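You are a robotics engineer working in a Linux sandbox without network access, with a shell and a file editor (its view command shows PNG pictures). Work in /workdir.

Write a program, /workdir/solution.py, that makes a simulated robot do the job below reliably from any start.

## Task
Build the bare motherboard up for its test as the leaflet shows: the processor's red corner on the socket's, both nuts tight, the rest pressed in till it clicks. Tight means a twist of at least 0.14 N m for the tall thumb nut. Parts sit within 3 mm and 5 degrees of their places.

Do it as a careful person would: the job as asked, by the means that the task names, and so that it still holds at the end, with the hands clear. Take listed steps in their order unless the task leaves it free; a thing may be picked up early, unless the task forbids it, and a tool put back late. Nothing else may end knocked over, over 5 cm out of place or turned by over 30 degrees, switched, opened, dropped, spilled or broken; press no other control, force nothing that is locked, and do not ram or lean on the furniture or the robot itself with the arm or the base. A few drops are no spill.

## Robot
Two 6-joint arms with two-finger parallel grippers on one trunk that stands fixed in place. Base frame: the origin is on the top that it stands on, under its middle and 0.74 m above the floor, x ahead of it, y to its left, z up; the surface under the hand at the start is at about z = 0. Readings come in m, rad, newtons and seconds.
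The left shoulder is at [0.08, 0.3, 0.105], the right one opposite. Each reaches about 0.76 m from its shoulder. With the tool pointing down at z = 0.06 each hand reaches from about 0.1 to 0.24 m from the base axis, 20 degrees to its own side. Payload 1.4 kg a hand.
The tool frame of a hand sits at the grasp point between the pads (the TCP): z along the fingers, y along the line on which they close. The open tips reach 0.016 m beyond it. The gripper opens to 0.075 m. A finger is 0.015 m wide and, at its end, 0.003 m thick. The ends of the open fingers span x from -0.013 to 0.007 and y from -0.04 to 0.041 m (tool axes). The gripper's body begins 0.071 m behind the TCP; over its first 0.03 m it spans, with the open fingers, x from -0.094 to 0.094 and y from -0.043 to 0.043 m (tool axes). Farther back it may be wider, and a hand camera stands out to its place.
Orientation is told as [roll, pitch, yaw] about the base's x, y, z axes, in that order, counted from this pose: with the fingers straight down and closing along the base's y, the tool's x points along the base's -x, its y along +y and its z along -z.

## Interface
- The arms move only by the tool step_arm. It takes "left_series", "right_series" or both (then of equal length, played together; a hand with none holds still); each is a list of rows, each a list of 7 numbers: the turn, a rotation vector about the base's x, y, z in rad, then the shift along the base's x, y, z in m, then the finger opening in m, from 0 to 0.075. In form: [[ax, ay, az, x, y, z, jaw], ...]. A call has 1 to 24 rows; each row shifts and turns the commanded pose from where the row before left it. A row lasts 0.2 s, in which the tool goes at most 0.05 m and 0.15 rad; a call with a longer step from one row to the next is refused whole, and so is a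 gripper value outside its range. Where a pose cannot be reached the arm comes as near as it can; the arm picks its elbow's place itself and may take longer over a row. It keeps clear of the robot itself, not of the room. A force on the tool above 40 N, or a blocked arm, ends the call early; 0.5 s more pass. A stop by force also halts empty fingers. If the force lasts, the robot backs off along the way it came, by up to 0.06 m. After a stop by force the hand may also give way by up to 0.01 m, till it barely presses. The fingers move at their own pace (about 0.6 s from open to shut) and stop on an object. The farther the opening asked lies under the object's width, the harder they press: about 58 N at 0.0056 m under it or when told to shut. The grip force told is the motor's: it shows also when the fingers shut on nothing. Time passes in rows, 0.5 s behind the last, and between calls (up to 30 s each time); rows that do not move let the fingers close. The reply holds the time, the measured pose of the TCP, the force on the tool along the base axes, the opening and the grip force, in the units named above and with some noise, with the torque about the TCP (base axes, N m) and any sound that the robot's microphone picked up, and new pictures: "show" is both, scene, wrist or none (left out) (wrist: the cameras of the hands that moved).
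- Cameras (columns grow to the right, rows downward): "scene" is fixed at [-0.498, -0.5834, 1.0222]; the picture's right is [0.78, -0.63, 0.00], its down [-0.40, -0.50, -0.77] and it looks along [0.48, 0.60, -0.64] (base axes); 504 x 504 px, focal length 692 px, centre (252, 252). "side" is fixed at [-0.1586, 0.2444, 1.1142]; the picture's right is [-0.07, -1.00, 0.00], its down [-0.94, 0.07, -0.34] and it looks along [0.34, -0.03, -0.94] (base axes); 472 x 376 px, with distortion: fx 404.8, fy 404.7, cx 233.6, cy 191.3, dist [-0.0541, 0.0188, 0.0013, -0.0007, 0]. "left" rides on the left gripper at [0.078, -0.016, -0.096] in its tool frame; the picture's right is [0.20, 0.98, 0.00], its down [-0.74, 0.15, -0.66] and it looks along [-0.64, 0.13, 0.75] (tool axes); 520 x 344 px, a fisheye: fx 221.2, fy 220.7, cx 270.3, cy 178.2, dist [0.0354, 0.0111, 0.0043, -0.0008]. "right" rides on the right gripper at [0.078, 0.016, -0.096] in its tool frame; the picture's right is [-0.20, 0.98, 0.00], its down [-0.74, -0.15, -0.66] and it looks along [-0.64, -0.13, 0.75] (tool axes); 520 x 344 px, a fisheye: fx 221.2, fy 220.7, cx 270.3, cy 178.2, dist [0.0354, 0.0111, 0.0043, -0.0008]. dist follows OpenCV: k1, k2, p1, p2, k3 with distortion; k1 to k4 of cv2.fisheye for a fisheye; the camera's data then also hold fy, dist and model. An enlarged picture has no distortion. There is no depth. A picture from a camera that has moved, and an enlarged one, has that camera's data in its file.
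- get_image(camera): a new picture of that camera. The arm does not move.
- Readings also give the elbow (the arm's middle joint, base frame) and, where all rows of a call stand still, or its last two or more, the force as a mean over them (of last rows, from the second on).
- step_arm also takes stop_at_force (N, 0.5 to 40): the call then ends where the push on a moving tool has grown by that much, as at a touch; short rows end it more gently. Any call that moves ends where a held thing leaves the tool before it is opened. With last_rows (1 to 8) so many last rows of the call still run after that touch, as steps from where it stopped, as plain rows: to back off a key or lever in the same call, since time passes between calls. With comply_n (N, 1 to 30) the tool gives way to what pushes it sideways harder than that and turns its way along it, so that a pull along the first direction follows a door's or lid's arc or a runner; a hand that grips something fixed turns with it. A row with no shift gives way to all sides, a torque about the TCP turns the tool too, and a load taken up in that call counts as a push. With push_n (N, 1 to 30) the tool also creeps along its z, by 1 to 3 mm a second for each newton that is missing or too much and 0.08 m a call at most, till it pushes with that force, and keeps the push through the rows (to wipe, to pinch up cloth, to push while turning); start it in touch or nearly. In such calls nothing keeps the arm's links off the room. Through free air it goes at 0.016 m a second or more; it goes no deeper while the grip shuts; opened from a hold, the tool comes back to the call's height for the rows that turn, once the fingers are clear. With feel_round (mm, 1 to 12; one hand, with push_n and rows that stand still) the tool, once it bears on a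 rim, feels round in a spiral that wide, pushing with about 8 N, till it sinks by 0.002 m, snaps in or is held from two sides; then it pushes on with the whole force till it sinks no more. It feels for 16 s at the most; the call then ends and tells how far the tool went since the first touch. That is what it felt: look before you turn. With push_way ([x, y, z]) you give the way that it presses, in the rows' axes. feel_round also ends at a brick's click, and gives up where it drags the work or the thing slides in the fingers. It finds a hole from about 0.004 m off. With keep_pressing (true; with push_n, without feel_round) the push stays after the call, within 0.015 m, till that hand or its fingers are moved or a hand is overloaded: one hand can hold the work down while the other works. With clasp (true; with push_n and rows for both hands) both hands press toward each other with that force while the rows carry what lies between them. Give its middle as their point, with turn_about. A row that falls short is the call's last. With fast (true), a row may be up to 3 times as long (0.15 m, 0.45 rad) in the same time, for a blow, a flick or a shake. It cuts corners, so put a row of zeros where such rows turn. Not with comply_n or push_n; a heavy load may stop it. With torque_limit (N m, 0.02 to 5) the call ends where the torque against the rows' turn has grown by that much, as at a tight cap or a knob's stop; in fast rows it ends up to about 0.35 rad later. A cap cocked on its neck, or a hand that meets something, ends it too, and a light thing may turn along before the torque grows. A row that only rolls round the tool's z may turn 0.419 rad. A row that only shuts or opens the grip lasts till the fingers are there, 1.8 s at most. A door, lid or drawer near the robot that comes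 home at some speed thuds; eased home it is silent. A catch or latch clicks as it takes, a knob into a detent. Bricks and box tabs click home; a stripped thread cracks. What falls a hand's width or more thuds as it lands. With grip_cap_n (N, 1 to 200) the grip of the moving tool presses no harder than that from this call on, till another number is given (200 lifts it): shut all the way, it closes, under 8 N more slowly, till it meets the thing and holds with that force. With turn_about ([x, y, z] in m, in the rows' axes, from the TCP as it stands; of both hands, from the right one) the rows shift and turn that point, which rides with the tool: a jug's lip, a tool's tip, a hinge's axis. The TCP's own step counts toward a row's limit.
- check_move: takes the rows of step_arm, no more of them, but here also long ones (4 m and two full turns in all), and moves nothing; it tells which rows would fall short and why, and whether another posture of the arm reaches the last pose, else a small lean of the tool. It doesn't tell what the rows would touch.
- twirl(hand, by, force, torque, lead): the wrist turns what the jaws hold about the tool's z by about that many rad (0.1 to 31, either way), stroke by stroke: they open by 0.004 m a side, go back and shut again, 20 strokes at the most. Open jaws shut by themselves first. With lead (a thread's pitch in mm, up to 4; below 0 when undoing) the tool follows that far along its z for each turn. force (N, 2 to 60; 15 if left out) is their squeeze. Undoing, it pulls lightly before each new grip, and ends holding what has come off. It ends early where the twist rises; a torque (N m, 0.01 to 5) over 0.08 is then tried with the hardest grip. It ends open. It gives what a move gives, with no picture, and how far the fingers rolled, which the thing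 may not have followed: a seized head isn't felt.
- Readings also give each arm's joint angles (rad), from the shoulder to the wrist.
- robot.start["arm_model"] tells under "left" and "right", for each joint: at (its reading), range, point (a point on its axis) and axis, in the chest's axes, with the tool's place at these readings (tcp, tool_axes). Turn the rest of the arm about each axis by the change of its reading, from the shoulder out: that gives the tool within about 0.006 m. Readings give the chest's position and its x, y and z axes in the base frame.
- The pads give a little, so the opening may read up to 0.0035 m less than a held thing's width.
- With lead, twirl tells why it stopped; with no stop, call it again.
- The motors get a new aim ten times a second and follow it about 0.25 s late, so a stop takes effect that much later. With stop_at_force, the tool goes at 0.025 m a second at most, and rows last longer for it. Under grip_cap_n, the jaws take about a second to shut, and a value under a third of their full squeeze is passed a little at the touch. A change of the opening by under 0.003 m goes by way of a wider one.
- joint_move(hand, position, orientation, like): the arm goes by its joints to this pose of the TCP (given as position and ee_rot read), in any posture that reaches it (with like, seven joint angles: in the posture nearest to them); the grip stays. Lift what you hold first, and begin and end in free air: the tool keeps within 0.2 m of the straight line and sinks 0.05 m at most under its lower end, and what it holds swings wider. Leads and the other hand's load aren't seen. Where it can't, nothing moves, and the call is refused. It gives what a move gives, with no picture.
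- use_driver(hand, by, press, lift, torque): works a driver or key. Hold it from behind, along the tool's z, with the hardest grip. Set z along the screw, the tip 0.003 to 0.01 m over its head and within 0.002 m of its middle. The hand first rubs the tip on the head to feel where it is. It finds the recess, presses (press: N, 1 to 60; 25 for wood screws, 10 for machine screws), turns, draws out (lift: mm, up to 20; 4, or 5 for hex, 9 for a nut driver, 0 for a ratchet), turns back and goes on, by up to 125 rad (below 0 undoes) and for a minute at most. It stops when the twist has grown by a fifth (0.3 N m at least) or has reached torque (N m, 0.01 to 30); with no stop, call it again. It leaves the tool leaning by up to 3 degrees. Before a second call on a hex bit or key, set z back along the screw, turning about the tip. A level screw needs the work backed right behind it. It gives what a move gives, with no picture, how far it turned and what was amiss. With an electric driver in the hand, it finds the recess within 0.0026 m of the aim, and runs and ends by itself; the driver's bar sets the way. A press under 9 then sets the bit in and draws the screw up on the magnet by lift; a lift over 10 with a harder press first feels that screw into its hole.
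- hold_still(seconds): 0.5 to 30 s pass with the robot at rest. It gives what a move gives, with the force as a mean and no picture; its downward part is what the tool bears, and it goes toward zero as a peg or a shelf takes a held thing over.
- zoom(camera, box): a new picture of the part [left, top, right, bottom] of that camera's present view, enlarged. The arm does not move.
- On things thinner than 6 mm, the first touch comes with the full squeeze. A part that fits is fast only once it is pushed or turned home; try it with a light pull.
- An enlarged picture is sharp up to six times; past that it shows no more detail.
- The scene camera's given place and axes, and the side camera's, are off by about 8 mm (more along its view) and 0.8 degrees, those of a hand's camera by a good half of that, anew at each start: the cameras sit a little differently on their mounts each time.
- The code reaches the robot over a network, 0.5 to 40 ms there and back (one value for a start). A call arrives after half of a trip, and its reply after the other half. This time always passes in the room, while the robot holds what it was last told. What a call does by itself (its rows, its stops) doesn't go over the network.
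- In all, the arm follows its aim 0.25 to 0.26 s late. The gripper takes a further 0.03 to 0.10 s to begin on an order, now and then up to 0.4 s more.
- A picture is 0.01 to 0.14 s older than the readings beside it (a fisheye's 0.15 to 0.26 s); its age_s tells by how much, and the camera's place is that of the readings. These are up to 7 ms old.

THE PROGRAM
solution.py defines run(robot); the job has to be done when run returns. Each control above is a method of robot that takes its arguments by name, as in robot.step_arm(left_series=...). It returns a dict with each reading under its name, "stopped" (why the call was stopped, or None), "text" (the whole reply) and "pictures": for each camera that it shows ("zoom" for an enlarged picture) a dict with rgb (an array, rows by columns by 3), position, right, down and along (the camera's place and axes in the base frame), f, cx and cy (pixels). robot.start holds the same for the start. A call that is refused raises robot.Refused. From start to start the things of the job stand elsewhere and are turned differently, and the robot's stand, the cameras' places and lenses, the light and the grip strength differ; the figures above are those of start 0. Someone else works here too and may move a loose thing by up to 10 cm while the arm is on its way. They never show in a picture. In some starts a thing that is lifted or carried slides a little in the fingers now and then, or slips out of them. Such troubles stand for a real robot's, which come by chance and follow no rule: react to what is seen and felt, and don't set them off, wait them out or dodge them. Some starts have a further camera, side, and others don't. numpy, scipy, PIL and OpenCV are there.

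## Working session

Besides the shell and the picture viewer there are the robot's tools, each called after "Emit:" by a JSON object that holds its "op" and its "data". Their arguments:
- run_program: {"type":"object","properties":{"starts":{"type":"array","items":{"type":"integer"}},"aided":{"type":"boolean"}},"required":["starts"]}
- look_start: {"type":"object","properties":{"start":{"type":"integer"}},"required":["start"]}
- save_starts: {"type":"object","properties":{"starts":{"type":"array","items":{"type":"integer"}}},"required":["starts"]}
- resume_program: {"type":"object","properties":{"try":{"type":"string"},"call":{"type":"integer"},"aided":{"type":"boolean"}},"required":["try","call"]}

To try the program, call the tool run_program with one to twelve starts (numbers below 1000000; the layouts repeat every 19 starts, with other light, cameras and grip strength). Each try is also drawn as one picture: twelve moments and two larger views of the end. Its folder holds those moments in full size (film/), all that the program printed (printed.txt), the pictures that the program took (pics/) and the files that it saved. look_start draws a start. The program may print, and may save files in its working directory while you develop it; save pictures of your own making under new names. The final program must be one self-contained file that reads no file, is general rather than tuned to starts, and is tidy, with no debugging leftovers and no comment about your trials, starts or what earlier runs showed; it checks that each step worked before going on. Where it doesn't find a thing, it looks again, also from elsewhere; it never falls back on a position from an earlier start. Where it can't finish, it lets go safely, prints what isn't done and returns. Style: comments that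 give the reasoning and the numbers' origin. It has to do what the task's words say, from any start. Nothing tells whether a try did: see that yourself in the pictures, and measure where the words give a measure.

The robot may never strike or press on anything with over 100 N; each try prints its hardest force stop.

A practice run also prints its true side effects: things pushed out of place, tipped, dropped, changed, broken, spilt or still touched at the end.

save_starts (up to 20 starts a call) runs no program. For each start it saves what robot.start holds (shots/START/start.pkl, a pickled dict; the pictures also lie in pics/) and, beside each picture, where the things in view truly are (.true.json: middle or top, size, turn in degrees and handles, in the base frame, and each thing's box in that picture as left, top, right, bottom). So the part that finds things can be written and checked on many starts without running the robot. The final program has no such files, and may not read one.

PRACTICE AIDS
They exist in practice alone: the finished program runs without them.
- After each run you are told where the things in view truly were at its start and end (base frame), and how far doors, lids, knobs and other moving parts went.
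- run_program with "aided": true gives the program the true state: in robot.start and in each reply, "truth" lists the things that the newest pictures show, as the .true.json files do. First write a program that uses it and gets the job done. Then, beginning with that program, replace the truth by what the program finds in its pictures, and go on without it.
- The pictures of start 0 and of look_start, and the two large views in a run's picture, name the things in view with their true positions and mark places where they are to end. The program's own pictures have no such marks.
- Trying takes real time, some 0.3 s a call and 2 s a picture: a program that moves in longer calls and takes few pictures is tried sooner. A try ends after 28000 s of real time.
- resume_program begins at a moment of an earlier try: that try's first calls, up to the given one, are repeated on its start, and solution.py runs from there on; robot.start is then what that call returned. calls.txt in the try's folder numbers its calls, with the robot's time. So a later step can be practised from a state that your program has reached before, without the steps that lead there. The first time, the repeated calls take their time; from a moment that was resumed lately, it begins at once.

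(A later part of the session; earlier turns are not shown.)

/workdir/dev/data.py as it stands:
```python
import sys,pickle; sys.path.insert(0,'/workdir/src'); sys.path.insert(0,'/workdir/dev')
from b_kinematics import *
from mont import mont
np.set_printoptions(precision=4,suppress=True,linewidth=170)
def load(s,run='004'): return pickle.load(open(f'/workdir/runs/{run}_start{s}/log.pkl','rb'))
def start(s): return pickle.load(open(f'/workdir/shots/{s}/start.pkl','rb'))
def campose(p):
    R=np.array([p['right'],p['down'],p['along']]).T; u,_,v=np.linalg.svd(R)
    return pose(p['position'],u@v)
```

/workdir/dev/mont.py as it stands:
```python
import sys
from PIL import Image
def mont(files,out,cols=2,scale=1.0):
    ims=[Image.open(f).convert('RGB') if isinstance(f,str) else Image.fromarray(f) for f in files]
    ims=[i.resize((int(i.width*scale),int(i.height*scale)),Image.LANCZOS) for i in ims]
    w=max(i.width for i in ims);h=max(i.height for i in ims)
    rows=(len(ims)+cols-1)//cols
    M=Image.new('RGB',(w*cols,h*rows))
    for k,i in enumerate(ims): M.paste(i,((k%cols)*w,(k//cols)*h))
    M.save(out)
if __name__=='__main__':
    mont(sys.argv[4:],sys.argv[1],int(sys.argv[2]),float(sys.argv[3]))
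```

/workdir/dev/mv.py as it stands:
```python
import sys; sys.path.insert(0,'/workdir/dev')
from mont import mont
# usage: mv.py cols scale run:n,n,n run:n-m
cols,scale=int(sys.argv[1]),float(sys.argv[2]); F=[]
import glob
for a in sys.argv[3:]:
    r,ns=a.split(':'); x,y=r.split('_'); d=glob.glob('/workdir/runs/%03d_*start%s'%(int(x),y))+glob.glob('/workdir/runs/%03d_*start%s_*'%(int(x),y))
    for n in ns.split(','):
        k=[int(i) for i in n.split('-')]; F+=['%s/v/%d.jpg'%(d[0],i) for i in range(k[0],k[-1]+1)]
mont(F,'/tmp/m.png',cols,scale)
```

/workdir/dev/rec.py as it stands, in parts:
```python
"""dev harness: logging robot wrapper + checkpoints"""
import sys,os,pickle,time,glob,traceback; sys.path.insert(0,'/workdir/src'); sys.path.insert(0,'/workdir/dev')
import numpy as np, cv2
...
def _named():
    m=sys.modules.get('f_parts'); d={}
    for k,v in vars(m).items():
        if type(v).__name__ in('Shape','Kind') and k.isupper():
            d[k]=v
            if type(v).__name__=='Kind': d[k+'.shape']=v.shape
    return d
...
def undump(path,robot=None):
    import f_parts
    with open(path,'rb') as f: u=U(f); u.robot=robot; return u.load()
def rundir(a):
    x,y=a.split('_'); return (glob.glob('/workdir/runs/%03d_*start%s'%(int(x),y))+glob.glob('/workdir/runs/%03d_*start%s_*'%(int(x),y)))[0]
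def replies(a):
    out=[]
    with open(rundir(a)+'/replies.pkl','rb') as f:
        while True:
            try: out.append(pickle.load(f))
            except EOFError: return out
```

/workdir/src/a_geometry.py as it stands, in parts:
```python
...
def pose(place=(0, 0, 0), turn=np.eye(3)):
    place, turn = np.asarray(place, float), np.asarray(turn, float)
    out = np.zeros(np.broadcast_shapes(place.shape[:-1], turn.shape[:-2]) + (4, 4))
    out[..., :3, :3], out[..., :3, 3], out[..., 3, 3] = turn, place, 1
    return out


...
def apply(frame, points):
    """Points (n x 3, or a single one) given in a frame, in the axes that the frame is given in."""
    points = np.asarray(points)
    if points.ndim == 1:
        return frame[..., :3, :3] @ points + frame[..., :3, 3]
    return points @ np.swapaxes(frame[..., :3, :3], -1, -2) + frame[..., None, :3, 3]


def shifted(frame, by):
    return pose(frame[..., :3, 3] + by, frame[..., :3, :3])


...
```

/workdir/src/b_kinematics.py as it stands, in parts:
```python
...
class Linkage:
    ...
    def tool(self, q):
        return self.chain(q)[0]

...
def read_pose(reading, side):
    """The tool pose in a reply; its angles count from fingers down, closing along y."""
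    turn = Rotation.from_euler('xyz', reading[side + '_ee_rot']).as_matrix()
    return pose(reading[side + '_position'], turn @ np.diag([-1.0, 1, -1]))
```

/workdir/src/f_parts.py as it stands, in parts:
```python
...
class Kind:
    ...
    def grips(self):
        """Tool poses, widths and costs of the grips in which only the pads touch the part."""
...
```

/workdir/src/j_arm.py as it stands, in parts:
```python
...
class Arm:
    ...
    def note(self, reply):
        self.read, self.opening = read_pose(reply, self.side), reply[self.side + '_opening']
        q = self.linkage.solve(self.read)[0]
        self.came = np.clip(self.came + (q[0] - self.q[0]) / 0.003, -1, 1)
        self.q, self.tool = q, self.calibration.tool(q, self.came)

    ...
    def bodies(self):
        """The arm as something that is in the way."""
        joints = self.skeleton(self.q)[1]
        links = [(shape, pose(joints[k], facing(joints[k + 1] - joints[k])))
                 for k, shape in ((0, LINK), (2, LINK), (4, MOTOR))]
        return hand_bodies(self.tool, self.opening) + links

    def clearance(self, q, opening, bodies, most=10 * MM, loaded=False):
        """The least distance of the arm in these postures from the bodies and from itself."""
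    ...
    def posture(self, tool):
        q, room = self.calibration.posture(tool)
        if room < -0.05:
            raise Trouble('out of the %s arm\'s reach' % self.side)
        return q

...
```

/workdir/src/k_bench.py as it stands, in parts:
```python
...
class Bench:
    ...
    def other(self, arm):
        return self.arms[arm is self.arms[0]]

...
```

View /workdir/start0/pics/000_scene.png

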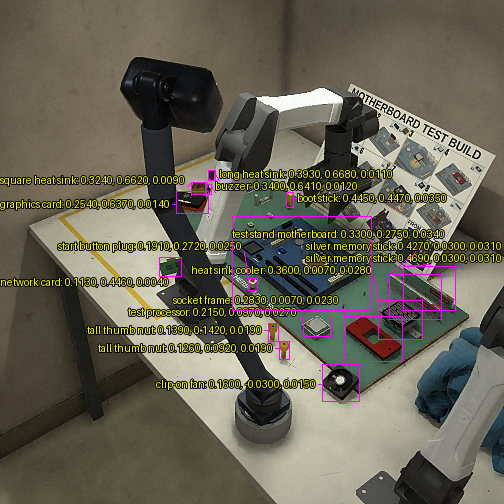

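```bash
cd /workdir && grep -E "frame" runs/008_start13/log.txt runs/007_start11/log.txt | cut -c1-200; python3 dev/mv.py 4 0.8 8_17:35,36 8_6:35,36,23-26
```

```text
runs/008_start13/log.txt:#272 t330 c9 inspect socket frame 0.86 [ 0.8 -1.1 -0.5] v42
runs/008_start13/log.txt:#272 t330 c9 inspect socket frame 0.86 [ 0.8 -1.1 -0.5] v43
runs/008_start13/log.txt:#275 t333 c10 take socket frame 0.91 [-2.5 -1.8 -0.6  0.6 -0.7  0.1] v44
runs/008_start13/log.txt:#284 t341 c10 hold socket frame [0.86, 0.86] [ 1.3 -1.6  1.7  0.3  0.   0. ] v45
runs/007_start11/log.txt:#210 t291 c7 inspect socket frame 0.94 [-0.6 -0.4  0.1] v31
runs/007_start11/log.txt:#210 t291 c7 inspect socket frame 0.94 [-0.6 -0.4  0.1] v32
runs/007_start11/log.txt:#214 t298 c7 take socket frame 0.95 [ 0.6 -0.1 -0.9  0.5  0.1 -0. ] v33
runs/007_start11/log.txt:#224 t307 c7 hold socket frame [0.91, 0.91] [-0.3 -1.8 -3.1  0.8  0.  -0.8] v34
```

View /tmp/m.png

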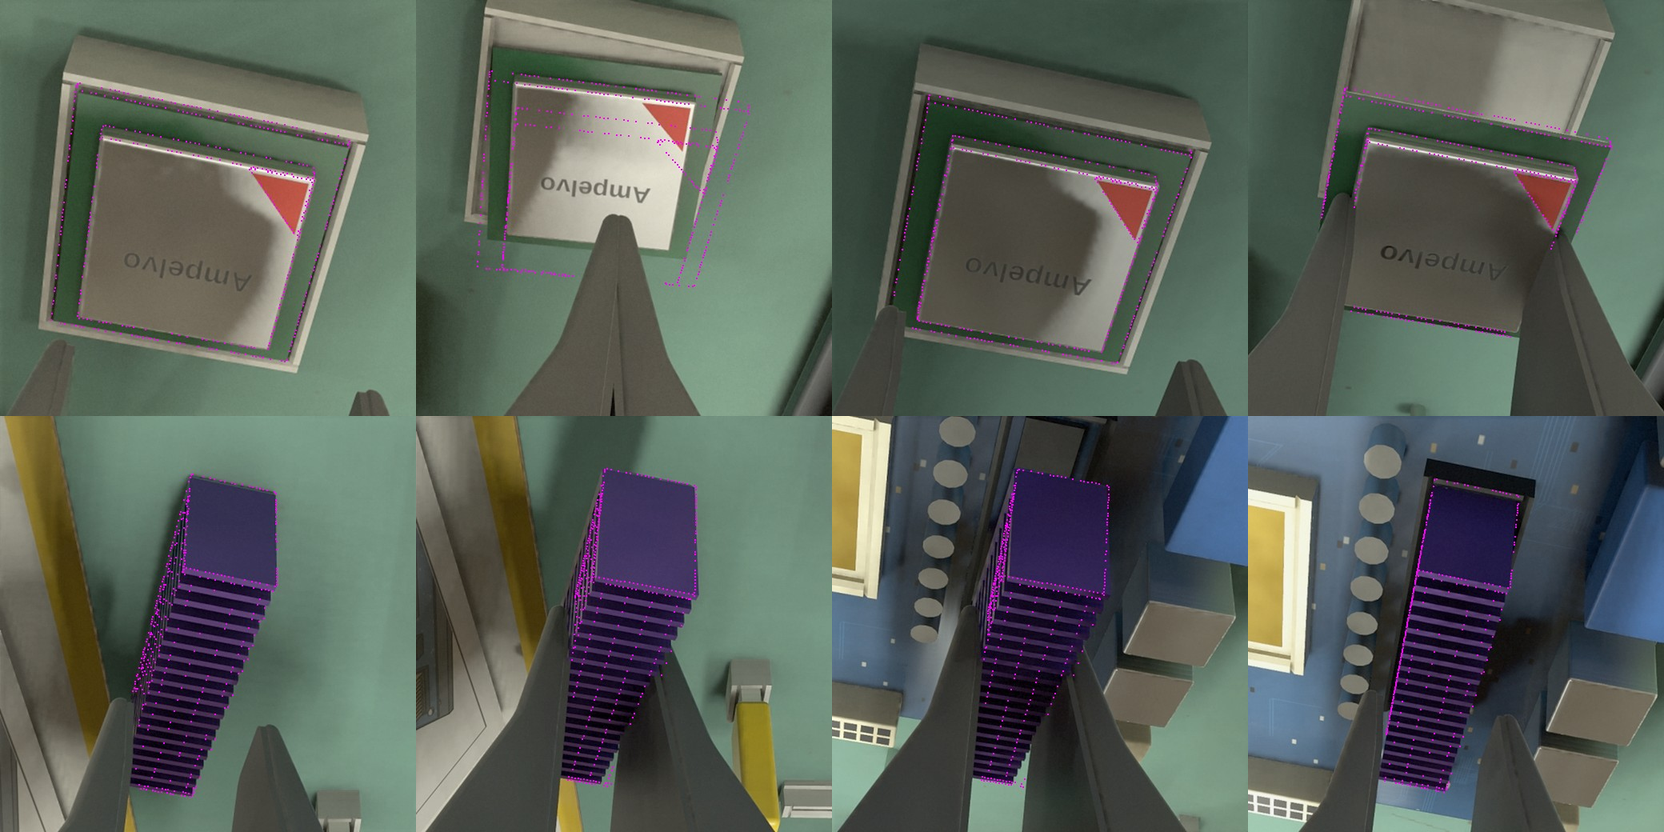

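```bash
cd /workdir && cat > dev/rp.py <<'EOF'
import sys; sys.path.insert(0,'/workdir/dev')
from rec import *
# usage: rp.py run side first last
R=replies(sys.argv[1]); s=sys.argv[2]
np.set_printoptions(precision=1,suppress=True,linewidth=200)
for i in range(int(sys.argv[3]),min(int(sys.argv[4])+1,len(R)+1)):
    n,kw,r=R[i-1]
    if 'time_s' not in r: print(i,n); continue
    rows=kw.get(s+'_series')
    print(i,n,'t%.1f'%r['time_s'],len(rows) if rows else '',np.array(r[s+'_position'])*1e3,np.array(r[s+'_ee_rot'])*1e3,'F',r[s+'_force'],'T',r[s+'_torque'],'op %.1f'%(r[s+'_opening']*1e3),'g',r[s+'_grasp_force'],r['stopped'] or '', ' '.join(l for l in r['text'].split('\n') if 'heard' in l))
EOF
python3 dev/rp.py 8_17 left 236 244; grep -n -B2 -A6 "hold socket frame" runs/008_start13/log.txt | cut -c1-220;  grep -n -B2 -A6 "hold socket frame" runs/007_start11/log.txt | cut -c1-220; python3 dev/rp.py 8_13 right 280 286; python3 dev/rp.py 7_11 right 220 226; ls runs/008_start13 | head -50
```

```text
236 step_arm t299.6 1 [211.9 -59.2  50.1] [-59.  40.  35.] F [1.0, -0.6, 0.4] T [-0.05, -0.11, -0.02] op 34.8 g 0.0  
237 step_arm t300.3 1 [209.9 -57.1  48.8] [-47.  40.  31.] F [-1.7, 5.3, -1.4] T [-0.08, 0.0, -0.07] op 34.8 g 0.0  
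238 step_arm t301.1 1 [209.6 -57.8  49.7] [-52.  46.  31.] F [-1.2, 2.7, -1.5] T [-0.05, -0.06, 0.01] op 34.8 g 0.1  
239 step_arm t302.2 2 [209.8 -58.1  49.8] [-52.  46.  31.] F [-0.9, 0.6, -0.1] T [-0.04, -0.01, 0.0] op 28.8 g 60.4  
240 step_arm t303.9 6 [209.8 -53.7  78.4] [-44.  49.  31.] F [-0.3, 1.2, -0.9] T [-0.07, 0.0, 0.04] op 29.4 g 0.2  
241 hold_still t304.9  [209.9 -53.9  78.3] [-44.  49.  31.] F [-0.6, -0.5, -1.1] T [0.0, 0.0, 0.0] op 0.0 g 46.1  
242 zoom
243 step_arm t305.8 9 [210.2 -54.2  78.4] [-47.  47.  32.] F [0.4, 0.4, 0.8] T [-0.03, 0.01, -0.01] op 0.0 g 46.0 stopped in row 1 (left hand): the held thing left the tool; the commanded pose is now the measured one 
244 step_arm t306.5 1 [210.2 -54.1  78.5] [-47.  47.  32.] F [-1.0, 0.7, -0.5] T [-0.01, -0.07, 0.04] op 0.0 g 45.8  
88-#275 t333 c10 take socket frame 0.91 [-2.5 -1.8 -0.6  0.6 -0.7  0.1] v44
89-#281 t338 c10 shut 51.2 52.0
90:#284 t341 c10 hold socket frame [0.86, 0.86] [ 1.3 -1.6  1.7  0.3  0.   0. ] v45
91-#285 t344 c10   > step_arm {} stopped in row 9 (right hand): the held thing left the tool; the commanded pose is now the measured one
92-#285 t344 c10 TROUBLE stopped in row 9 (right hand): the held thing left the tool; the commanded pose is now the measured one
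93-#297 t357 c10 inspect cooler 0.66 [ 0.8 -1.   0.8] v46
94-#297 t357 c10 inspect cooler 0.66 [ 0.8 -1.   0.8] v47
95-#297 t357 c10 plan 1.93 [('pick', 'right', 96), ('seat', 'right', 96)]
96-#301 t364 c10 take cooler 0.59 [-10.    3.3   1.4   1.3  -0.    0.4] v48
64-#214 t298 c7 take socket frame 0.95 [ 0.6 -0.1 -0.9  0.5  0.1 -0. ] v33
65-#221 t304 c7 shut 51.3 52.0
66:#224 t307 c7 hold socket frame [0.91, 0.91] [-0.3 -1.8 -3.1  0.8  0.  -0.8] v34
67-#225 t309 c7   > step_arm {} stopped in row 8 (right hand): the held thing left the tool; the commanded pose is now the measured one
68-#225 t309 c7 TROUBLE stopped in row 8 (right hand): the held thing left the tool; the commanded pose is now the measured one
280 step_arm t337.2 1 [ 281.5 -291.5   38.5] [ -37.  -35. 1534.] F [0.2, -1.1, -0.1] T [0.01, 0.02, -0.02] op 56.6 g 0.0  
281 step_arm t338.3 2 [ 281.6 -291.4   38.5] [ -37.  -37. 1534.] F [0.9, 0.0, 1.8] T [-0.05, 0.0, 0.01] op 51.2 g 59.5  
282 step_arm t340.1 6 [ 282.8 -290.1   66.2] [ -37.  -37. 1536.] F [3.5, 0.1, 0.1] T [0.03, 0.09, 0.08] op 51.2 g 60.0  
283 hold_still t341.1  [ 282.3 -290.2   66.3] [ -35.  -37. 1536.] F [0.7, -0.1, -1.0] T [0.03, -0.04, -0.01] op 51.2 g 59.3  
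284 zoom
285 step_arm t343.6 10 [ 342.5 -108.   112.6] [ -67. -113. 1541.] F [1.2, 0.3, -0.1] T [0.03, -0.01, -0.01] op 0.0 g 30.9 stopped in row 9 (right hand): the held thing left the tool; the commanded pose is now the measured one 
286 step_arm t344.3  [ 342.5 -108.1  112.5] [ -65. -112. 1539.] F [0.8, 1.6, 0.5] T [0.02, -0.03, -0.01] op 0.0 g 31.4  
220 step_arm t302.9 1 [ 281.4 -292.7   35.6] [  -44.   -12. -1539.] F [-0.5, 0.1, -0.9] T [-0.02, 0.03, -0.01] op 56.8 g 0.1  
221 step_arm t304.0 2 [ 281.3 -292.6   35.6] [  -44.   -14. -1538.] F [1.1, -0.1, -0.3] T [-0.01, 0.03, 0.01] op 51.3 g 57.0  
222 step_arm t305.7 6 [ 281.5 -293.    63.1] [  -42.   -14. -1538.] F [0.0, 0.9, -1.5] T [-0.03, -0.02, -0.04] op 51.3 g 57.1  
223 hold_still t306.8  [ 281.6 -293.    63. ] [  -42.   -14. -1538.] F [0.5, 0.2, -1.4] T [-0.03, -0.03, 0.0] op 51.3 g 56.5  
224 zoom
225 step_arm t309.0 24 [ 300.4 -246.4  101.7] [  26.  -30. -740.] F [0.5, -0.1, -0.5] T [-0.01, 0.0, 0.02] op 0.0 g 29.4 stopped in row 8 (right hand): the held thing left the tool; the commanded pose is now the measured one 
226 step_arm t310.2  [ 300.3 -246.1  101.7] [  26.  -30. -738.] F [0.1, 0.2, 0.4] T [-0.03, 0.0, 0.04] op 0.0 g 29.8  
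calls.txt
ck_126.pkl
ck_158_hover.pkl
ck_172.pkl
ck_220_hover.pkl
ck_234.pkl
ck_258_hover.pkl
ck_266.pkl
ck_290.pkl
ck_316.pkl
ck_349_hover.pkl
ck_357.pkl
ck_368.pkl
ck_380.pkl
ck_412_hover.pkl
ck_426.pkl
ck_452_hover.pkl
ck_466.pkl
ck_496_hover.pkl
ck_510.pkl
ck_546_hover.pkl
ck_560.pkl
ck_594_hover.pkl
ck_608.pkl
ck_655_hover.pkl
ck_669.pkl
film
film.png
log.txt
pics
printed.txt
replies.pkl
solution.py
stiff.pkl
v
```

```bash
cd /workdir && grep survey runs/008_start17/log.txt | cut -c1-100 | tr '\n' ';'; python3 dev/mv.py 5 0.7 8_17:1-20
```

```text
#44 t57 c2 survey 90 -110 2.81 v1;#48 t65 c2 survey 90 -110 3.56 v2;#51 t70 c3 survey -150 -110 1.41 v3;#54 t75 c3 survey -150 -110 1.61 v4;#57 t79 c3 survey -150 70 2.18 v5;#60 t83 c3 survey -150 70 2.3 v6;#63 t86 c3 survey 90 70 3.23 v7;#66 t89 c3 survey 90 70 3.0 v8;#69 t93 c3 survey 90 230 0.74 v9;#72 t98 c3 survey 90 230 1.3 v10;#75 t101 c3 survey -150 230 1.38 v11;#78 t105 c3 survey -150 230 1.85 v12;#81 t108 c3 survey -150 390 0.25 v13;#84 t113 c3 survey -150 390 0.95 v14;#87 t116 c3 survey 90 390 0.61 v15;#90 t119 c3 survey 90 390 1.19 v16;#120 t164 c4 survey 90 -290 0.99 v17;#123 t168 c4 survey 90 -290 1.36 v18;#126 t171 c4 survey -150 -290 1.12 v19;#129 t174 c4 survey -150 -290 1.77 v20;
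```

View /tmp/m.png

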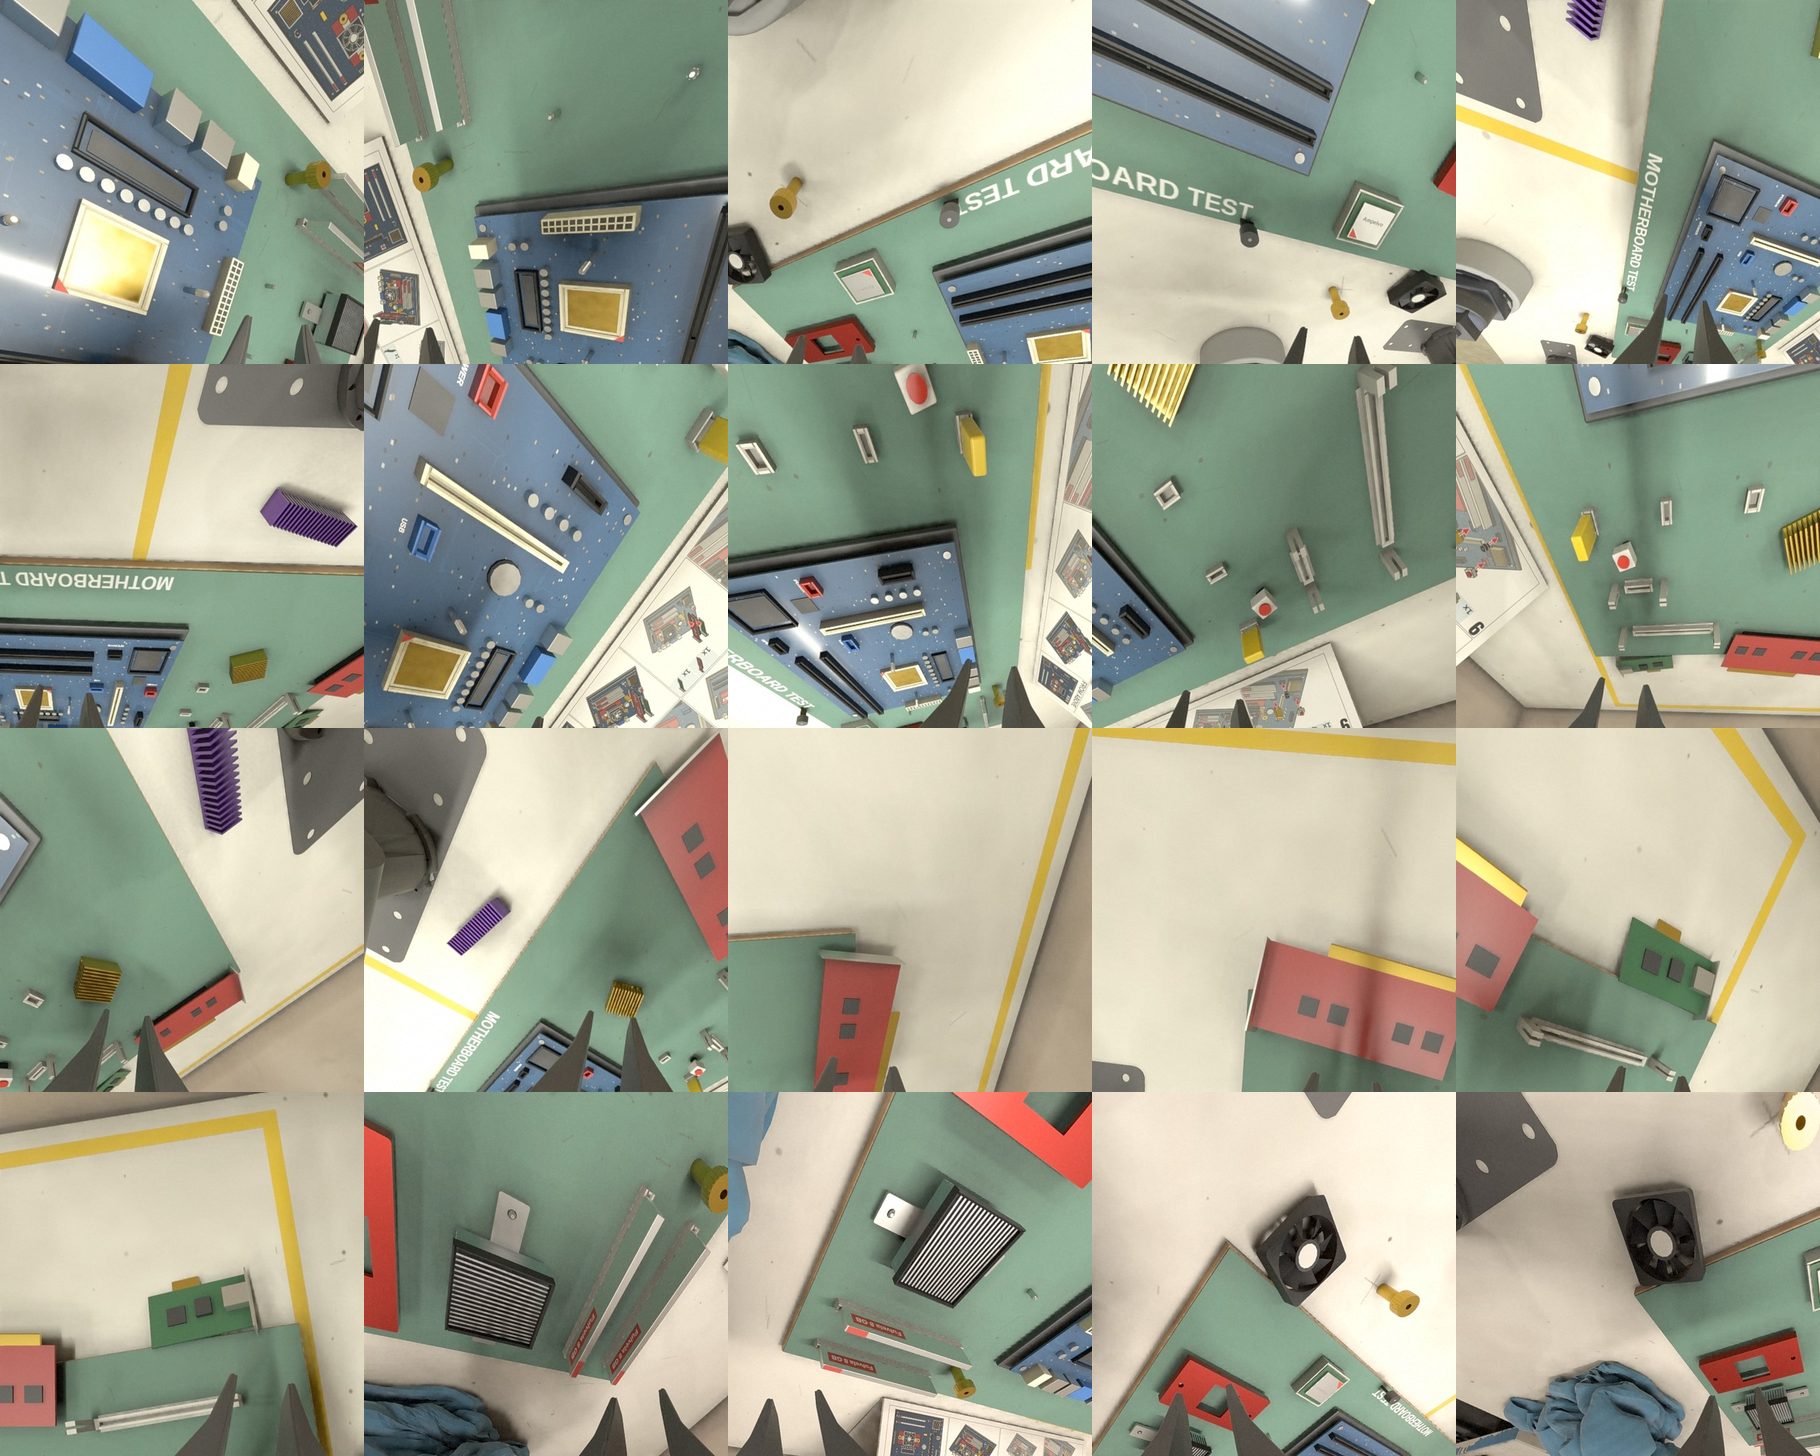

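```bash
cd /workdir && python3 dev/show_truth.py | sed -n 21,60p; cat dev/pcal.py | head -30; grep -n "def hyps" -A14 dev/cal_parts.py
```

```text
['nut', 'fan', 'sq', 'lng'] (mm rel. to board centre; x,y,z,yaw,tilt)
0 B(330,275) nut[-191 -133 19 41 0] nut[-204 -183 19 -109 0] fan[-170 -305 15 94 17] sq[-6 387 9 48 0] lng[63 393 11 114 0] 
1 B(330,75) nut[-180 12 19 -119 0] nut[-170 -232 19 -167 0] fan[-173 -344 15 171 16] sq[-4 352 15 82 27] lng[-46 288 23 -17 0] 
2 B(330,75) nut[-174 -300 19 145 0] nut[-238 101 7 80 82] fan[-182 -179 14 -143 11] sq[-52 241 21 0 0] lng[-148 307 23 98 0] 
3 B(330,75) nut[-160 18 19 -115 0] nut[-165 -79 19 -145 0] fan[202 -264 8 -134 0] sq[-175 84 16 -4 90] lng[-175 146 18 171 15] 
4 B(330,175) nut[27 -367 19 -128 0] nut[-181 -99 19 -130 0] fan[-186 -189 14 144 11] sq[-164 325 17 -140 25] lng[-81 375 11 -165 0] 
5 B(330,75) nut[147 -119 31 124 0] nut[44 -275 31 -161 0] fan[-177 -213 15 -50 12] sq[-136 30 21 -13 0] lng[-178 261 11 57 0] 
6 B(330,75) nut[30 -345 19 69 0] nut[-47 158 31 134 0] fan[-130 -312 20 -14 0] sq[-140 219 21 144 0] lng[145 106 23 74 0] 
7 B(280,-75) nut[-187 -86 19 119 0] nut[-132 -67 31 14 0] fan[110 -349 16 89 22] sq[-28 179 21 60 0] lng[-118 179 23 -143 0] 
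8 B(330,75) nut[-9 -350 19 36 0] nut[-144 -7 31 -110 0] fan[-144 -355 16 162 15] sq[-190 219 9 104 0] lng[21 348 21 -97 21] 
9 B(330,275) nut[-150 -98 31 50 0] nut[-142 -247 31 -28 0] fan[-139 -319 20 -175 0] sq[-134 33 21 -168 0] lng[-22 364 17 94 14] 
10 B(330,275) nut[-171 -326 19 123 0] nut[-143 -106 31 32 0] fan[-196 -201 8 -133 0] sq[124 347 18 -129 28] lng[55 325 23 -51 0] 
11 B(330,-25) nut[157 -14 31 47 0] nut[63 -146 31 -40 0] fan[-173 -128 15 121 13] sq[193 251 9 38 0] lng[-169 253 11 -77 0] 
12 B(330,125) nut[-124 -346 19 88 0] nut[176 -301 19 131 0] fan[-186 -233 14 -114 11] sq[-153 358 15 124 27] lng[-181 223 17 7 14] 
13 B(330,-25) nut[-174 -22 19 88 0] nut[176 -294 19 174 0] fan[-184 -317 8 -172 0] sq[-169 293 15 177 27] lng[-187 122 11 -20 0] 
14 B(330,175) nut[-214 -203 19 18 0] nut[-153 -109 31 10 0] fan[-148 -304 20 -132 0] sq[-18 313 21 16 0] lng[-9 381 11 -88 0] 
15 B(330,175) nut[59 -239 31 168 0] nut[-12 -152 31 -166 0] fan[-207 -163 8 37 0] sq[130 252 21 155 0] lng[-164 69 20 -166 21] 
16 B(330,-25) nut[150 117 31 -176 0] nut[-170 -54 19 95 0] fan[-120 -356 15 -109 15] sq[-146 -2 21 -67 0] lng[-134 103 23 -115 0] 
17 B(330,125) nut[-208 -195 19 -123 0] nut[123 -153 31 -162 0] fan[-181 -291 14 -104 12] sq[-51 202 21 25 0] lng[-193 168 11 77 0] 
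18 B(330,75) nut[204 -298 19 106 0] nut[-195 61 19 1 0] fan[-200 -159 8 -90 0] sq[-144 331 21 -168 0] lng[-179 15 17 -9 14] 
['gfx', 'net', 'buz', 'btn'] (mm rel. to board centre; x,y,z,yaw,tilt)
0 B(330,275) gfx[-76 362 14 -90 91] net[-217 171 4 -22 90] buz[10 366 12 65 180] btn[-139 -3 25 15 0] 
1 B(330,75) gfx[137 41 18 89 90] net[120 334 14 -90 95] buz[68 -158 24 163 0] btn[-215 163 13 113 0] 
2 B(330,75) gfx[68 398 10 -120 90] net[135 69 17 -180 89] buz[-163 -57 12 41 0] btn[-70 332 25 94 0] 
3 B(330,75) gfx[-3 387 10 -54 90] net[148 19 16 90 90] buz[-90 258 24 -102 0] btn[40 239 25 171 0] 
4 B(330,175) gfx[-116 202 18 0 88] net[1 387 4 -65 90] buz[-144 66 24 85 0] btn[-78 305 25 -122 0] 
5 B(330,75) gfx[-82 222 18 30 90] net[-116 390 5 -135 90] buz[-78 160 24 11 0] btn[96 222 25 -1 0] 
6 B(330,75) gfx[66 370 18 90 86] net[-163 42 14 20 81] buz[-17 373 12 -179 0] btn[-144 -50 25 12 0] 
7 B(280,-75) gfx[20 336 22 106 90] net[140 -81 16 -106 90] buz[-104 297 24 -159 0] btn[150 193 25 10 0] 
8 B(330,75) gfx[-12 212 23 -161 98] net[167 274 16 162 107] buz[-146 350 12 150 0] btn[-161 -70 13 131 0] 
9 B(330,275) gfx[-160 278 14 0 90] net[-183 165 5 -98 90] buz[-189 55 12 -18 0] btn[162 195 25 90 0] 
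10 B(330,275) gfx[-133 428 10 -69 90] net[-173 270 13 -149 90] btn[-49 143 25 74 0] 
11 B(330,-25) gfx[12 378 12 -103 90] net[-127 377 5 -169 90] buz[19 -142 24 -2 0] btn[103 372 13 144 0] 
12 B(330,125) gfx[-26 355 19 90 78] net[118 297 36 -133 32] buz[77 213 18 -85 90] btn[-53 158 25 -136 0] 
13 B(330,-25) gfx[129 366 18 90 85] net[25 258 18 37 92] buz[-123 334 24 -127 0] btn[-61 161 25 -153 0] 
14 B(330,175) gfx[104 355 14 -90 93] net[-175 302 13 -162 90] buz[51 267 24 -23 0] btn[-16 214 25 81 0] 
15 B(330,175) gfx[-162 218 17 -12 104] net[124 75 20 142 99] buz[19 359 12 -40 0] btn[-176 329 13 166 0] 
16 B(330,-25) gfx[-165 294 18 180 62] net[81 343 32 121 0] buz[22 372 12 5 0] btn[161 24 25 170 0] 
17 B(330,125) gfx[-76 334 22 92 90] net[94 362 10 -72 73] buz[-149 -89 24 -98 0] btn[90 195 25 -76 0] 
18 B(330,75) gfx[101 369 12 -116 90] net[-107 371 11 -94 75] buz[-151 147 24 -95 0] btn[145 -91 25 -160 0] 
from data import *
from h_edges import *
import json,glob
class Par(dict):
    def __call__(s,n,v): return s.setdefault(n,float(v))
def draw(v,m,F,scale=1,gamma=.6,im=None,col=(255,0,255)):
    if im is None: im=cv2.resize(((v.rgb/255)**gamma*255).astype(np.uint8),None,fx=scale,fy=scale,interpolation=cv2.INTER_CUBIC)
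    for u in v.edges_of(m,F,1500)[1]:
        u=np.round((u+.5)*scale-.5).astype(int); im[u[1]:u[1]+1+(scale>1),u[0]:u[0]+1+(scale>1)]=col
    return im
def crop(v,m,F,size=400,gamma=.6,pad=12,over=True):
    uv=v.pixels(apply(F,m.corners)); c=(uv.min(0)+uv.max(0))/2; h=min((uv.max(0)-uv.min(0)).max()/2+pad,330); s=size/(2*h)
    A=np.array([[s,0,-(c[0]-h)*s],[0,s,-(c[1]-h)*s]]); im=cv2.warpAffine(((v.rgb/255)**gamma*255).astype(np.uint8),A,(size,size),flags=cv2.INTER_CUBIC)
    if over:
      for u in v.edges_of(m,F,500)[1]:
        u=np.round(u*s+A[:,2]-.5).astype(int)
        if u.min()>=0: im[u[1]:u[1]+2,u[0]:u[0]+2]=(255,0,255)
    return im
def bary(m):
    out=np.zeros((len(m.edge_points),len(m.corners))); o=0
    for k,s in enumerate(m.solids):
        ii=np.flatnonzero(m.edge_solids==k); d=s.corners[None]-m.edge_points[ii,None]; t=dot(d,m.edge_ways[ii,None]); off=norm(d-t[...,None]*m.edge_ways[ii,None])
        a=np.where(t<0,off,9).argmin(1); b=np.where(t>0,off,9).argmin(1); r=np.arange(len(ii)); f=-t[r,a]/(t[r,b]-t[r,a])
        out[ii,o+a]=1-f; out[ii,o+b]=f; o+=len(s.corners)
    return out
def pcal(make,p,items,spacing=.6,rounds=(12,8,6,4,4,3,3),prior=2.,most=700,doubt=None,minq=.3):
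    """items: [view, frame, (args)]; frames are refitted"""
    doubt=spread(.02,.002) if doubt is None else doubt
    keys=sorted({tuple(it[2:]) for it in items}); [make(p,*k) for k in keys]; names=list(p); p0=np.array([p[n] for n in names]); F0=[it[1] for it in items]
    for R in rounds:
31:def hyps(t):
32-    n=t['name']; y=(t['yaw']+90)*DEG; tl=t['tilt']*DEG
33-    if 'card' in n and t['tilt']>50: return [rot(Z*a)@rot(X*s*tl) for s in(1,-1) for a in np.arange(0,6.28,.2)],.08
34-    if t['tilt']==0: return [rot(Z*y)],.01
35-    if t['tilt']>45: return [rot(Z*a)@rot(ax*tl) for ax in (X,Y) for a in np.arange(0,6.28,.25)],.08
36-    return [rot(np.array([np.cos(a),np.sin(a),0])*tl)@rot(Z*y) for a in np.arange(0,6.28,.52)],.05
37-if __name__=='__main__':
38-  A=all_views(2); ims=[]
39-  for n in M:
40-    if not any(a in n for a in sys.argv[1:]): continue
41-    p=Par(); m=Shape(M[n](p),.6); items=[]
42-    for s in sorted({a[0] for a in A}):
43-        for t in truth(s):
44-            if t['name']!=n: continue
45-            V=[View(e['zoom'],C,spread(.002,.0005)) for ss,i,e,C,q in A if ss==s and e['tag'] in(n,'holder') and norm(e['target'][:2]-t['centre'][:2])<(.05 if 'memory' in n else .01)]
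```

```bash
cd /workdir && grep -c snap runs/008_start17/log.txt; grep -A1 snap runs/008_start17/log.txt | grep -v "^--" | cut -c1-120; ls runs/008_start6/ck* runs/008_start17/ck* | tr '\n' ' '; cat > /tmp/t1.py <<'EOF'
import sys; sys.path.insert(0,'/workdir/dev')
from rec import *
from m_handle import *
import rec
np.set_printoptions(precision=2,suppress=True,linewidth=170)
N={id(v):k for k,v in rec._named().items()}
def why(b,a,q):
    out=[]
    for body in b.bodies(a):
        g=a.clearance(q,a.opening,[body],.03,True)
        if g<.02: out.append((N.get(id(body[0]),'?'),round(float(g)*1e3,1)))
    return out
for run,ck,n,kind,side,g in (('8_6',209,228,PROCESSOR,0,10),('8_17',259,279,COOLER,1,99)):
    f=sorted(glob.glob(rundir(run)+'/ck_*[0-9].pkl'),key=lambda f:int(f.split('_')[-1][:-4])); f=[x for x in f if int(x.split('_')[-1][:-4])<n][-1]
    b=undump(f); r=replies(run)[n-1][2]
    for a in b.arms: a.note(r)
    a=b.arms[side]; th=[t for t in b.things if t.kind is kind][0]; a.load=th; a.hold=inv(kind.grips[0][g])
    print(run,a.linkage.low,a.linkage.high,'other',b.other(a).q,b.other(a).tool[:3,3])
    for T in kind.turns:
        goal,room=a.calibration.posture(shifted(pose(kind.seats[0])@T,(kind.entry+.015)*Z)@inv(a.hold)); print(a.q,goal,room)
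        if room>0:
            for t in np.linspace(0,1,6): print('  ',t,why(b,a,a.q+t*(goal-a.q)))
EOF
OMP_NUM_THREADS=1 python3 /tmp/t1.py
```

```text
6
#163 t218 c5   > step_arm {} heard: snap
#163 t218 c5 push8 [11.1  2.8 -0.5  0.1  2.4 -1.3] F [-0.4, -1.2, 5.7] op 12.9
#205 t265 c6   > step_arm {} heard: snap
#205 t265 c6 push8 [-4.8  7.  -2.2  0.1  1.1  0.3] F [0.4, -1.9, 1.7] op 30.9
#418 t575 c15   > step_arm {} heard: snap
#418 t575 c15 wiggle [-12.7   8.    0.1  -1.4  -1.7   1.7] F [-4.3, -6.9, -0.8] op 4.5
#483 t649 c17   > step_arm {} heard: snap | stops so far: 1
#483 t649 c17 push14 [ 1.4  7.1 -5.9  0.1 -1.2  0.3] F [-0.4, -1.1, 13.1] op 6.9
#528 t702 c18   > step_arm {} heard: snap | stops so far: 1
#528 t702 c18 push14 [ 8.6  6.6 -5.9 -0.4  0.1 -0.3] F [-0.7, -0.1, 11.1] op 13.8
#571 t747 c19   > step_arm {} heard: snap | stops so far: 1
#571 t747 c19 down [-5.4 -8.  -1.8  0.9 -0.7  0.4] F [0.4, -0.6, -1.4] op 11.7
runs/008_start17/ck_130.pkl runs/008_start17/ck_159_hover.pkl runs/008_start17/ck_173.pkl runs/008_start17/ck_201_hover.pkl runs/008_start17/ck_215.pkl runs/008_start17/ck_248.pkl runs/008_start17/ck_260.pkl runs/008_start17/ck_285.pkl runs/008_start17/ck_313_hover.pkl runs/008_start17/ck_321.pkl runs/008_start17/ck_333.pkl runs/008_start17/ck_366_hover.pkl runs/008_start17/ck_380.pkl runs/008_start17/ck_415_hover.pkl runs/008_start17/ck_429.pkl runs/008_start17/ck_447.pkl runs/008_start17/ck_478_hover.pkl runs/008_start17/ck_492.pkl runs/008_start17/ck_523_hover.pkl runs/008_start17/ck_537.pkl runs/008_start17/ck_570_hover.pkl runs/008_start17/ck_584.pkl runs/008_start17/ck_618.pkl runs/008_start6/ck_127.pkl runs/008_start6/ck_152_hover.pkl runs/008_start6/ck_166.pkl runs/008_start6/ck_195_hover.pkl runs/008_start6/ck_209.pkl runs/008_start6/ck_234.pkl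 8_6 [-3.02 -1.54  0.25 -1.3  -1.4  -2.06] [2.58 2.06 2.81 1.78 1.4  2.06] other [ 0.01 -0.44  1.49  1.36  0.    0.01] [-0.02 -0.37  0.26]
[-1.11  0.75  0.74  1.65 -0.03 -1.07] [-0.7   0.59  1.02  1.54 -0.03 -0.65] 0.23514592564362968
   0.0 [('FOOT', 13.2)]
   0.2 [('FOOT', 11.4)]
   0.4 [('BOARD', 14.2), ('FOOT', 10.3)]
   0.6000000000000001 [('BOARD', 11.2), ('FOOT', 10.2)]
   0.8 [('BOARD', -0.4), ('FOOT', 10.9)]
   1.0 [('BOARD', 15.0), ('FOOT', 12.4)]
8_17 [-2.58 -1.54  0.25 -1.3  -1.4  -2.06] [3.02 2.06 2.81 1.78 1.4  2.06] other [-0.   -0.44  1.5   1.35 -0.   -0.  ] [-0.02  0.18  0.26]
[ 0.48  0.23  1.5   1.29 -0.23 -1.06] [ 0.94  0.79  0.52  1.59 -0.18 -0.59] 0.17429670469302327
   0.0 [('HOLDERS', 12.3)]
   0.2 []
   0.4 [('FOOT', 18.3)]
   0.6000000000000001 [('FOOT', 13.4), ('LONG_SINK.shape', 17.1)]
   0.8 [('BOARD', 11.8), ('FOOT', 9.8)]
   1.0 [('BOARD', 15.0), ('FOOT', 8.7)]
[ 0.48  0.23  1.5   1.29 -0.23 -1.06] [ 0.96  1.09 -0.01  2.27  0.14  2.56] -1.0
```

```bash
cd /workdir && cat > /tmp/t2.py <<'EOF'
import sys; sys.path.insert(0,'/workdir/dev')
from rec import *
from m_handle import *
np.set_printoptions(precision=2,suppress=True,linewidth=170)
for k,gs in ((FRAME,(184,185,172)),(PROCESSOR,(10,)),(NUT,(132,133,162)),(COOLER,(96,99)),(MEMORY,(191,)),(GRAPHICS_CARD,(189,13))):
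    for g in gs:
        T=k.grips[0][g]; print(k.name,g,'tip',apply(T,TIP*Z)*1e3,'z',T[:3,2],'y',T[:3,1],k.grips[1][g]*1e3,k.grips[2][g])
print([(k.name,len(k.grips[0])) for k in KINDS])
EOF
OMP_NUM_THREADS=1 python3 /tmp/t2.py; grep -A9 -E "#(478|523|415) .*hover" runs/008_start17/log.txt | grep -v "stops so far: [0-9]*$" | cut -c1-120;  grep -E "#(47[89]|48[0-4]|52[3-9]) " runs/008_start17/log.txt | grep -v ">" | cut -c1-120; python3 dev/rp.py 8_17 right 436 442;  python3 dev/rp.py 8_17 right 609 613; python3 dev/mv.py 4 0.7 8_13:44,45 7_11:34 8_17:42,46,64,87,88
```

```text
socket frame 184 tip [0.  0.  4.5] z [ 0. -0. -1.] y [1. 0. 0.] 52.00000000000001 0.6326074021358175
socket frame 185 tip [0.  0.  4.5] z [ 0. -0. -1.] y [-1.  0.  0.] 52.00000000000001 0.6326074021358175
socket frame 172 tip [0.   0.04 4.65] z [ 0.   -0.26 -0.97] y [1. 0. 0.] 52.00000000000001 0.6341948302542711
processor 10 tip [-0.   0.   4.7] z [ 0.  0. -1.] y [0. 1. 0.] 29.7 1.0312313597489635
thumb nut 132 tip [ 0.   -0.87 28.31] z [ 0.   -0.26 -0.97] y [1. 0. 0.] 18.000000000000004 0.9063602312679996
thumb nut 133 tip [ 0.43 -0.75 28.31] z [ 0.13 -0.22 -0.97] y [0.87 0.5  0.  ] 18.000000000000004 0.9151068216591137
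thumb nut 162 tip [ 0.    0.87 28.31] z [ 0.    0.26 -0.97] y [-1.  0.  0.] 18.000000000000004 0.9063602312679996
cooler 96 tip [  0.  -17.7  23. ] z [ 0. -0. -1.] y [1. 0. 0.] 53.400000000000006 0.6665908372960702
cooler 99 tip [ 0.    1.24 23.31] z [ 0.    0.26 -0.97] y [-1.  0.  0.] 53.400000000000006 0.5677567541077254
memory stick 191 tip [ 0.    0.47 19.51] z [ 0.    0.26 -0.97] y [-1.  0.  0.] 5.200000000000001 0.4204618960345127
graphics card 189 tip [33.    3.5  31.85] z [0. 1. 0.] y [ 0.  0. -1.] 63.70000000000001 1.0638597695455743
graphics card 13 tip [-12.39   5.35  53.04] z [ 0.71  0.   -0.71] y [ 0. -1.  0.] 12.3 0.8294622134932546
[('long heat sink', 468), ('square heat sink', 288), ('processor', 200), ('socket frame', 328), ('cooler', 216), ('thumb nut', 648), ('fan', 496), ('memory stick', 358), ('boot stick', 288), ('start button', 220), ('buzzer', 720), ('graphics card', 340), ('network card', 312)]
#415 t570 c15 hover [ 3.1  1.9 -0.3 -0.3  0.6  9.6] F [2.5, 5.4, 1.7] op 4.5
#416 t571 c15 down [ 3.1  2.8 -2.9 -1.  -0.3  3.4] F [-0.4, -0.5, 1.8] op 4.5
#417 t573 c15 3N [-10.7   8.9  -1.   -1.1  -0.8   3.4] F [1.9, 4.3, 3.9] op 4.5
#418 t575 c15   > step_arm {} heard: snap
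#418 t575 c15 wiggle [-12.7   8.    0.1  -1.4  -1.7   1.7] F [-4.3, -6.9, -0.8] op 4.5
#419 t576 c15 push8 [-10.9   2.2  -0.6  -1.   -2.    1.1] F [0.5, -1.0, 7.1] op 4.5
#420 t578 c15 push14 [-14.8   4.2   0.2  -1.1  -2.3  -0.1] F [-0.2, 0.2, 13.8] op 4.5
#421 t580 c15 push20 [-17.7   6.2  -1.6  -1.5  -2.6  -1. ] F [0.4, 1.0, 19.7] op 4.5
#422 t581 c15 push26 [-26.7   9.3  -0.9  -2.8  -5.3  -4.2] F [-0.6, 0.0, 24.9] op 4.5
#423 t582 c15 push32 [-33.6  12.4  -0.2  -3.2  -6.4  -8.8] F [-0.9, 3.5, 30.6] op 4.5
--
#478 t642 c17 hover [ 3.3  4.  -1.6  0.2 -0.2  8.9] F [0.9, 1.2, 0.5] op 6.9
#479 t644 c17 down [ 1.6 -3.1 -1.8  0.8 -0.5  5.1] F [1.5, -1.5, 6.1] op 6.9
#480 t644 c17 3N [ 1.4  1.8 -0.8 -0.1 -0.7  5.1] F [-2.5, 2.5, 3.3] op 6.9
#481 t647 c17 wiggle [ 1.4  3.9 -2.5  0.  -0.7  5. ] F [-1.6, 0.5, 3.4] op 6.9
#482 t648 c17 push8 [ 3.4  5.2 -6.   0.5 -0.8  2.7] F [-0.2, -0.6, 6.3] op 6.9
--
#523 t695 c18 hover [ 1.6  2.6  0.8 -0.3 -0.   9.1] F [-0.5, 0.7, -0.3] op 14.1
#524 t697 c18 down [-0.3 -2.3 -0.4  0.2 -0.   4.7] F [1.2, -0.7, 5.8] op 14.1
#525 t698 c18 3N [ 1.6  2.6 -0.2 -0.2  0.1  4.6] F [-3.7, 0.9, 3.1] op 14.1
#526 t700 c18 wiggle [ 9.6  7.6 -3.9  0.1  0.7  4.8] F [0.7, -0.9, 3.4] op 13.8
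#527 t701 c18 push8 [ 7.6  7.7 -4.9 -0.   0.4  3.4] F [-0.9, 0.1, 7.5] op 13.8
#478 t642 c17 hover [ 3.3  4.  -1.6  0.2 -0.2  8.9] F [0.9, 1.2, 0.5] op 6.9
#479 t644 c17 down [ 1.6 -3.1 -1.8  0.8 -0.5  5.1] F [1.5, -1.5, 6.1] op 6.9
#480 t644 c17 3N [ 1.4  1.8 -0.8 -0.1 -0.7  5.1] F [-2.5, 2.5, 3.3] op 6.9
#481 t647 c17 wiggle [ 1.4  3.9 -2.5  0.  -0.7  5. ] F [-1.6, 0.5, 3.4] op 6.9
#482 t648 c17 push8 [ 3.4  5.2 -6.   0.5 -0.8  2.7] F [-0.2, -0.6, 6.3] op 6.9
#483 t649 c17 push14 [ 1.4  7.1 -5.9  0.1 -1.2  0.3] F [-0.4, -1.1, 13.1] op 6.9
#484 t650 c17 push20 [-0.5  5.  -5.5 -0.  -1.2 -0.8] F [0.2, -0.8, 20.9] op 6.9
#523 t695 c18 hover [ 1.6  2.6  0.8 -0.3 -0.   9.1] F [-0.5, 0.7, -0.3] op 14.1
#524 t697 c18 down [-0.3 -2.3 -0.4  0.2 -0.   4.7] F [1.2, -0.7, 5.8] op 14.1
#525 t698 c18 3N [ 1.6  2.6 -0.2 -0.2  0.1  4.6] F [-3.7, 0.9, 3.1] op 14.1
#526 t700 c18 wiggle [ 9.6  7.6 -3.9  0.1  0.7  4.8] F [0.7, -0.9, 3.4] op 13.8
#527 t701 c18 push8 [ 7.6  7.7 -4.9 -0.   0.4  3.4] F [-0.9, 0.1, 7.5] op 13.8
#528 t702 c18 push14 [ 8.6  6.6 -5.9 -0.4  0.1 -0.3] F [-0.7, -0.1, 11.1] op 13.8
#529 t704 c18 push20 [ 6.7  5.7 -6.  -0.4 -0.1 -1.3] F [0.2, -1.1, 21.8] op 13.8
436 step_arm t599.9 6 [ 419.  -130.8   67.2] [ -85. -250. 1585.] F [-2.4, -0.4, -0.4] T [0.02, -0.03, 0.01] op 10.5 g 0.1  
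437 hold_still t600.9  [ 419.  -130.7   67.3] [ -85. -250. 1585.] F [-1.8, -0.5, 0.4] T [0.05, -0.01, 0.03] op 10.5 g 0.1  
438 zoom
439 step_arm t601.9 2 [ 426.7 -128.8   63.7] [-122. -253. 1592.] F [2.5, 2.0, 4.7] T [-0.02, 0.06, 0.06] op 10.5 g 0.4  
440 step_arm t602.6 1 [ 425.5 -127.2   63.7] [-115. -260. 1583.] F [0.1, -0.6, 4.8] T [-0.05, -0.01, 0.07] op 10.8 g 0.4  
441 step_arm t603.3 1 [ 425.6 -127.9   63.3] [-113. -262. 1579.] F [-0.1, -1.0, 5.4] T [-0.11, -0.06, 0.03] op 10.8 g 1.0  
442 step_arm t604.0 1 [ 425.4 -127.1   63.4] [-108. -272. 1574.] F [0.3, -0.6, 6.2] T [-0.11, -0.01, 0.0] op 10.8 g 0.2  
609 step_arm t797.0 11 [ 303.3 -118.8  182.7] [ 515. -829.  820.] F [0.1, -0.1, 0.1] T [-0.04, 0.04, -0.02] op 16.5 g 0.0  
610 hold_still t798.1  [ 303.3 -118.9  182.7] [ 515. -829.  820.] F [-0.5, -0.7, -0.2] T [-0.04, 0.0, -0.03] op 16.5 g 0.1  
611 zoom
612 step_arm t799.3 3 [ 304.  -104.6  171.6] [ 518. -845.  834.] F [-0.3, -1.6, 1.2] T [0.0, 0.08, 0.05] op 16.5 g 0.1  
613 step_arm t800.0 1 [305.9 -99.7 179.4] [ 531. -857.  810.] F [1.2, 0.1, 1.6] T [-0.05, 0.02, -0.07] op 16.5 g 0.1  
```

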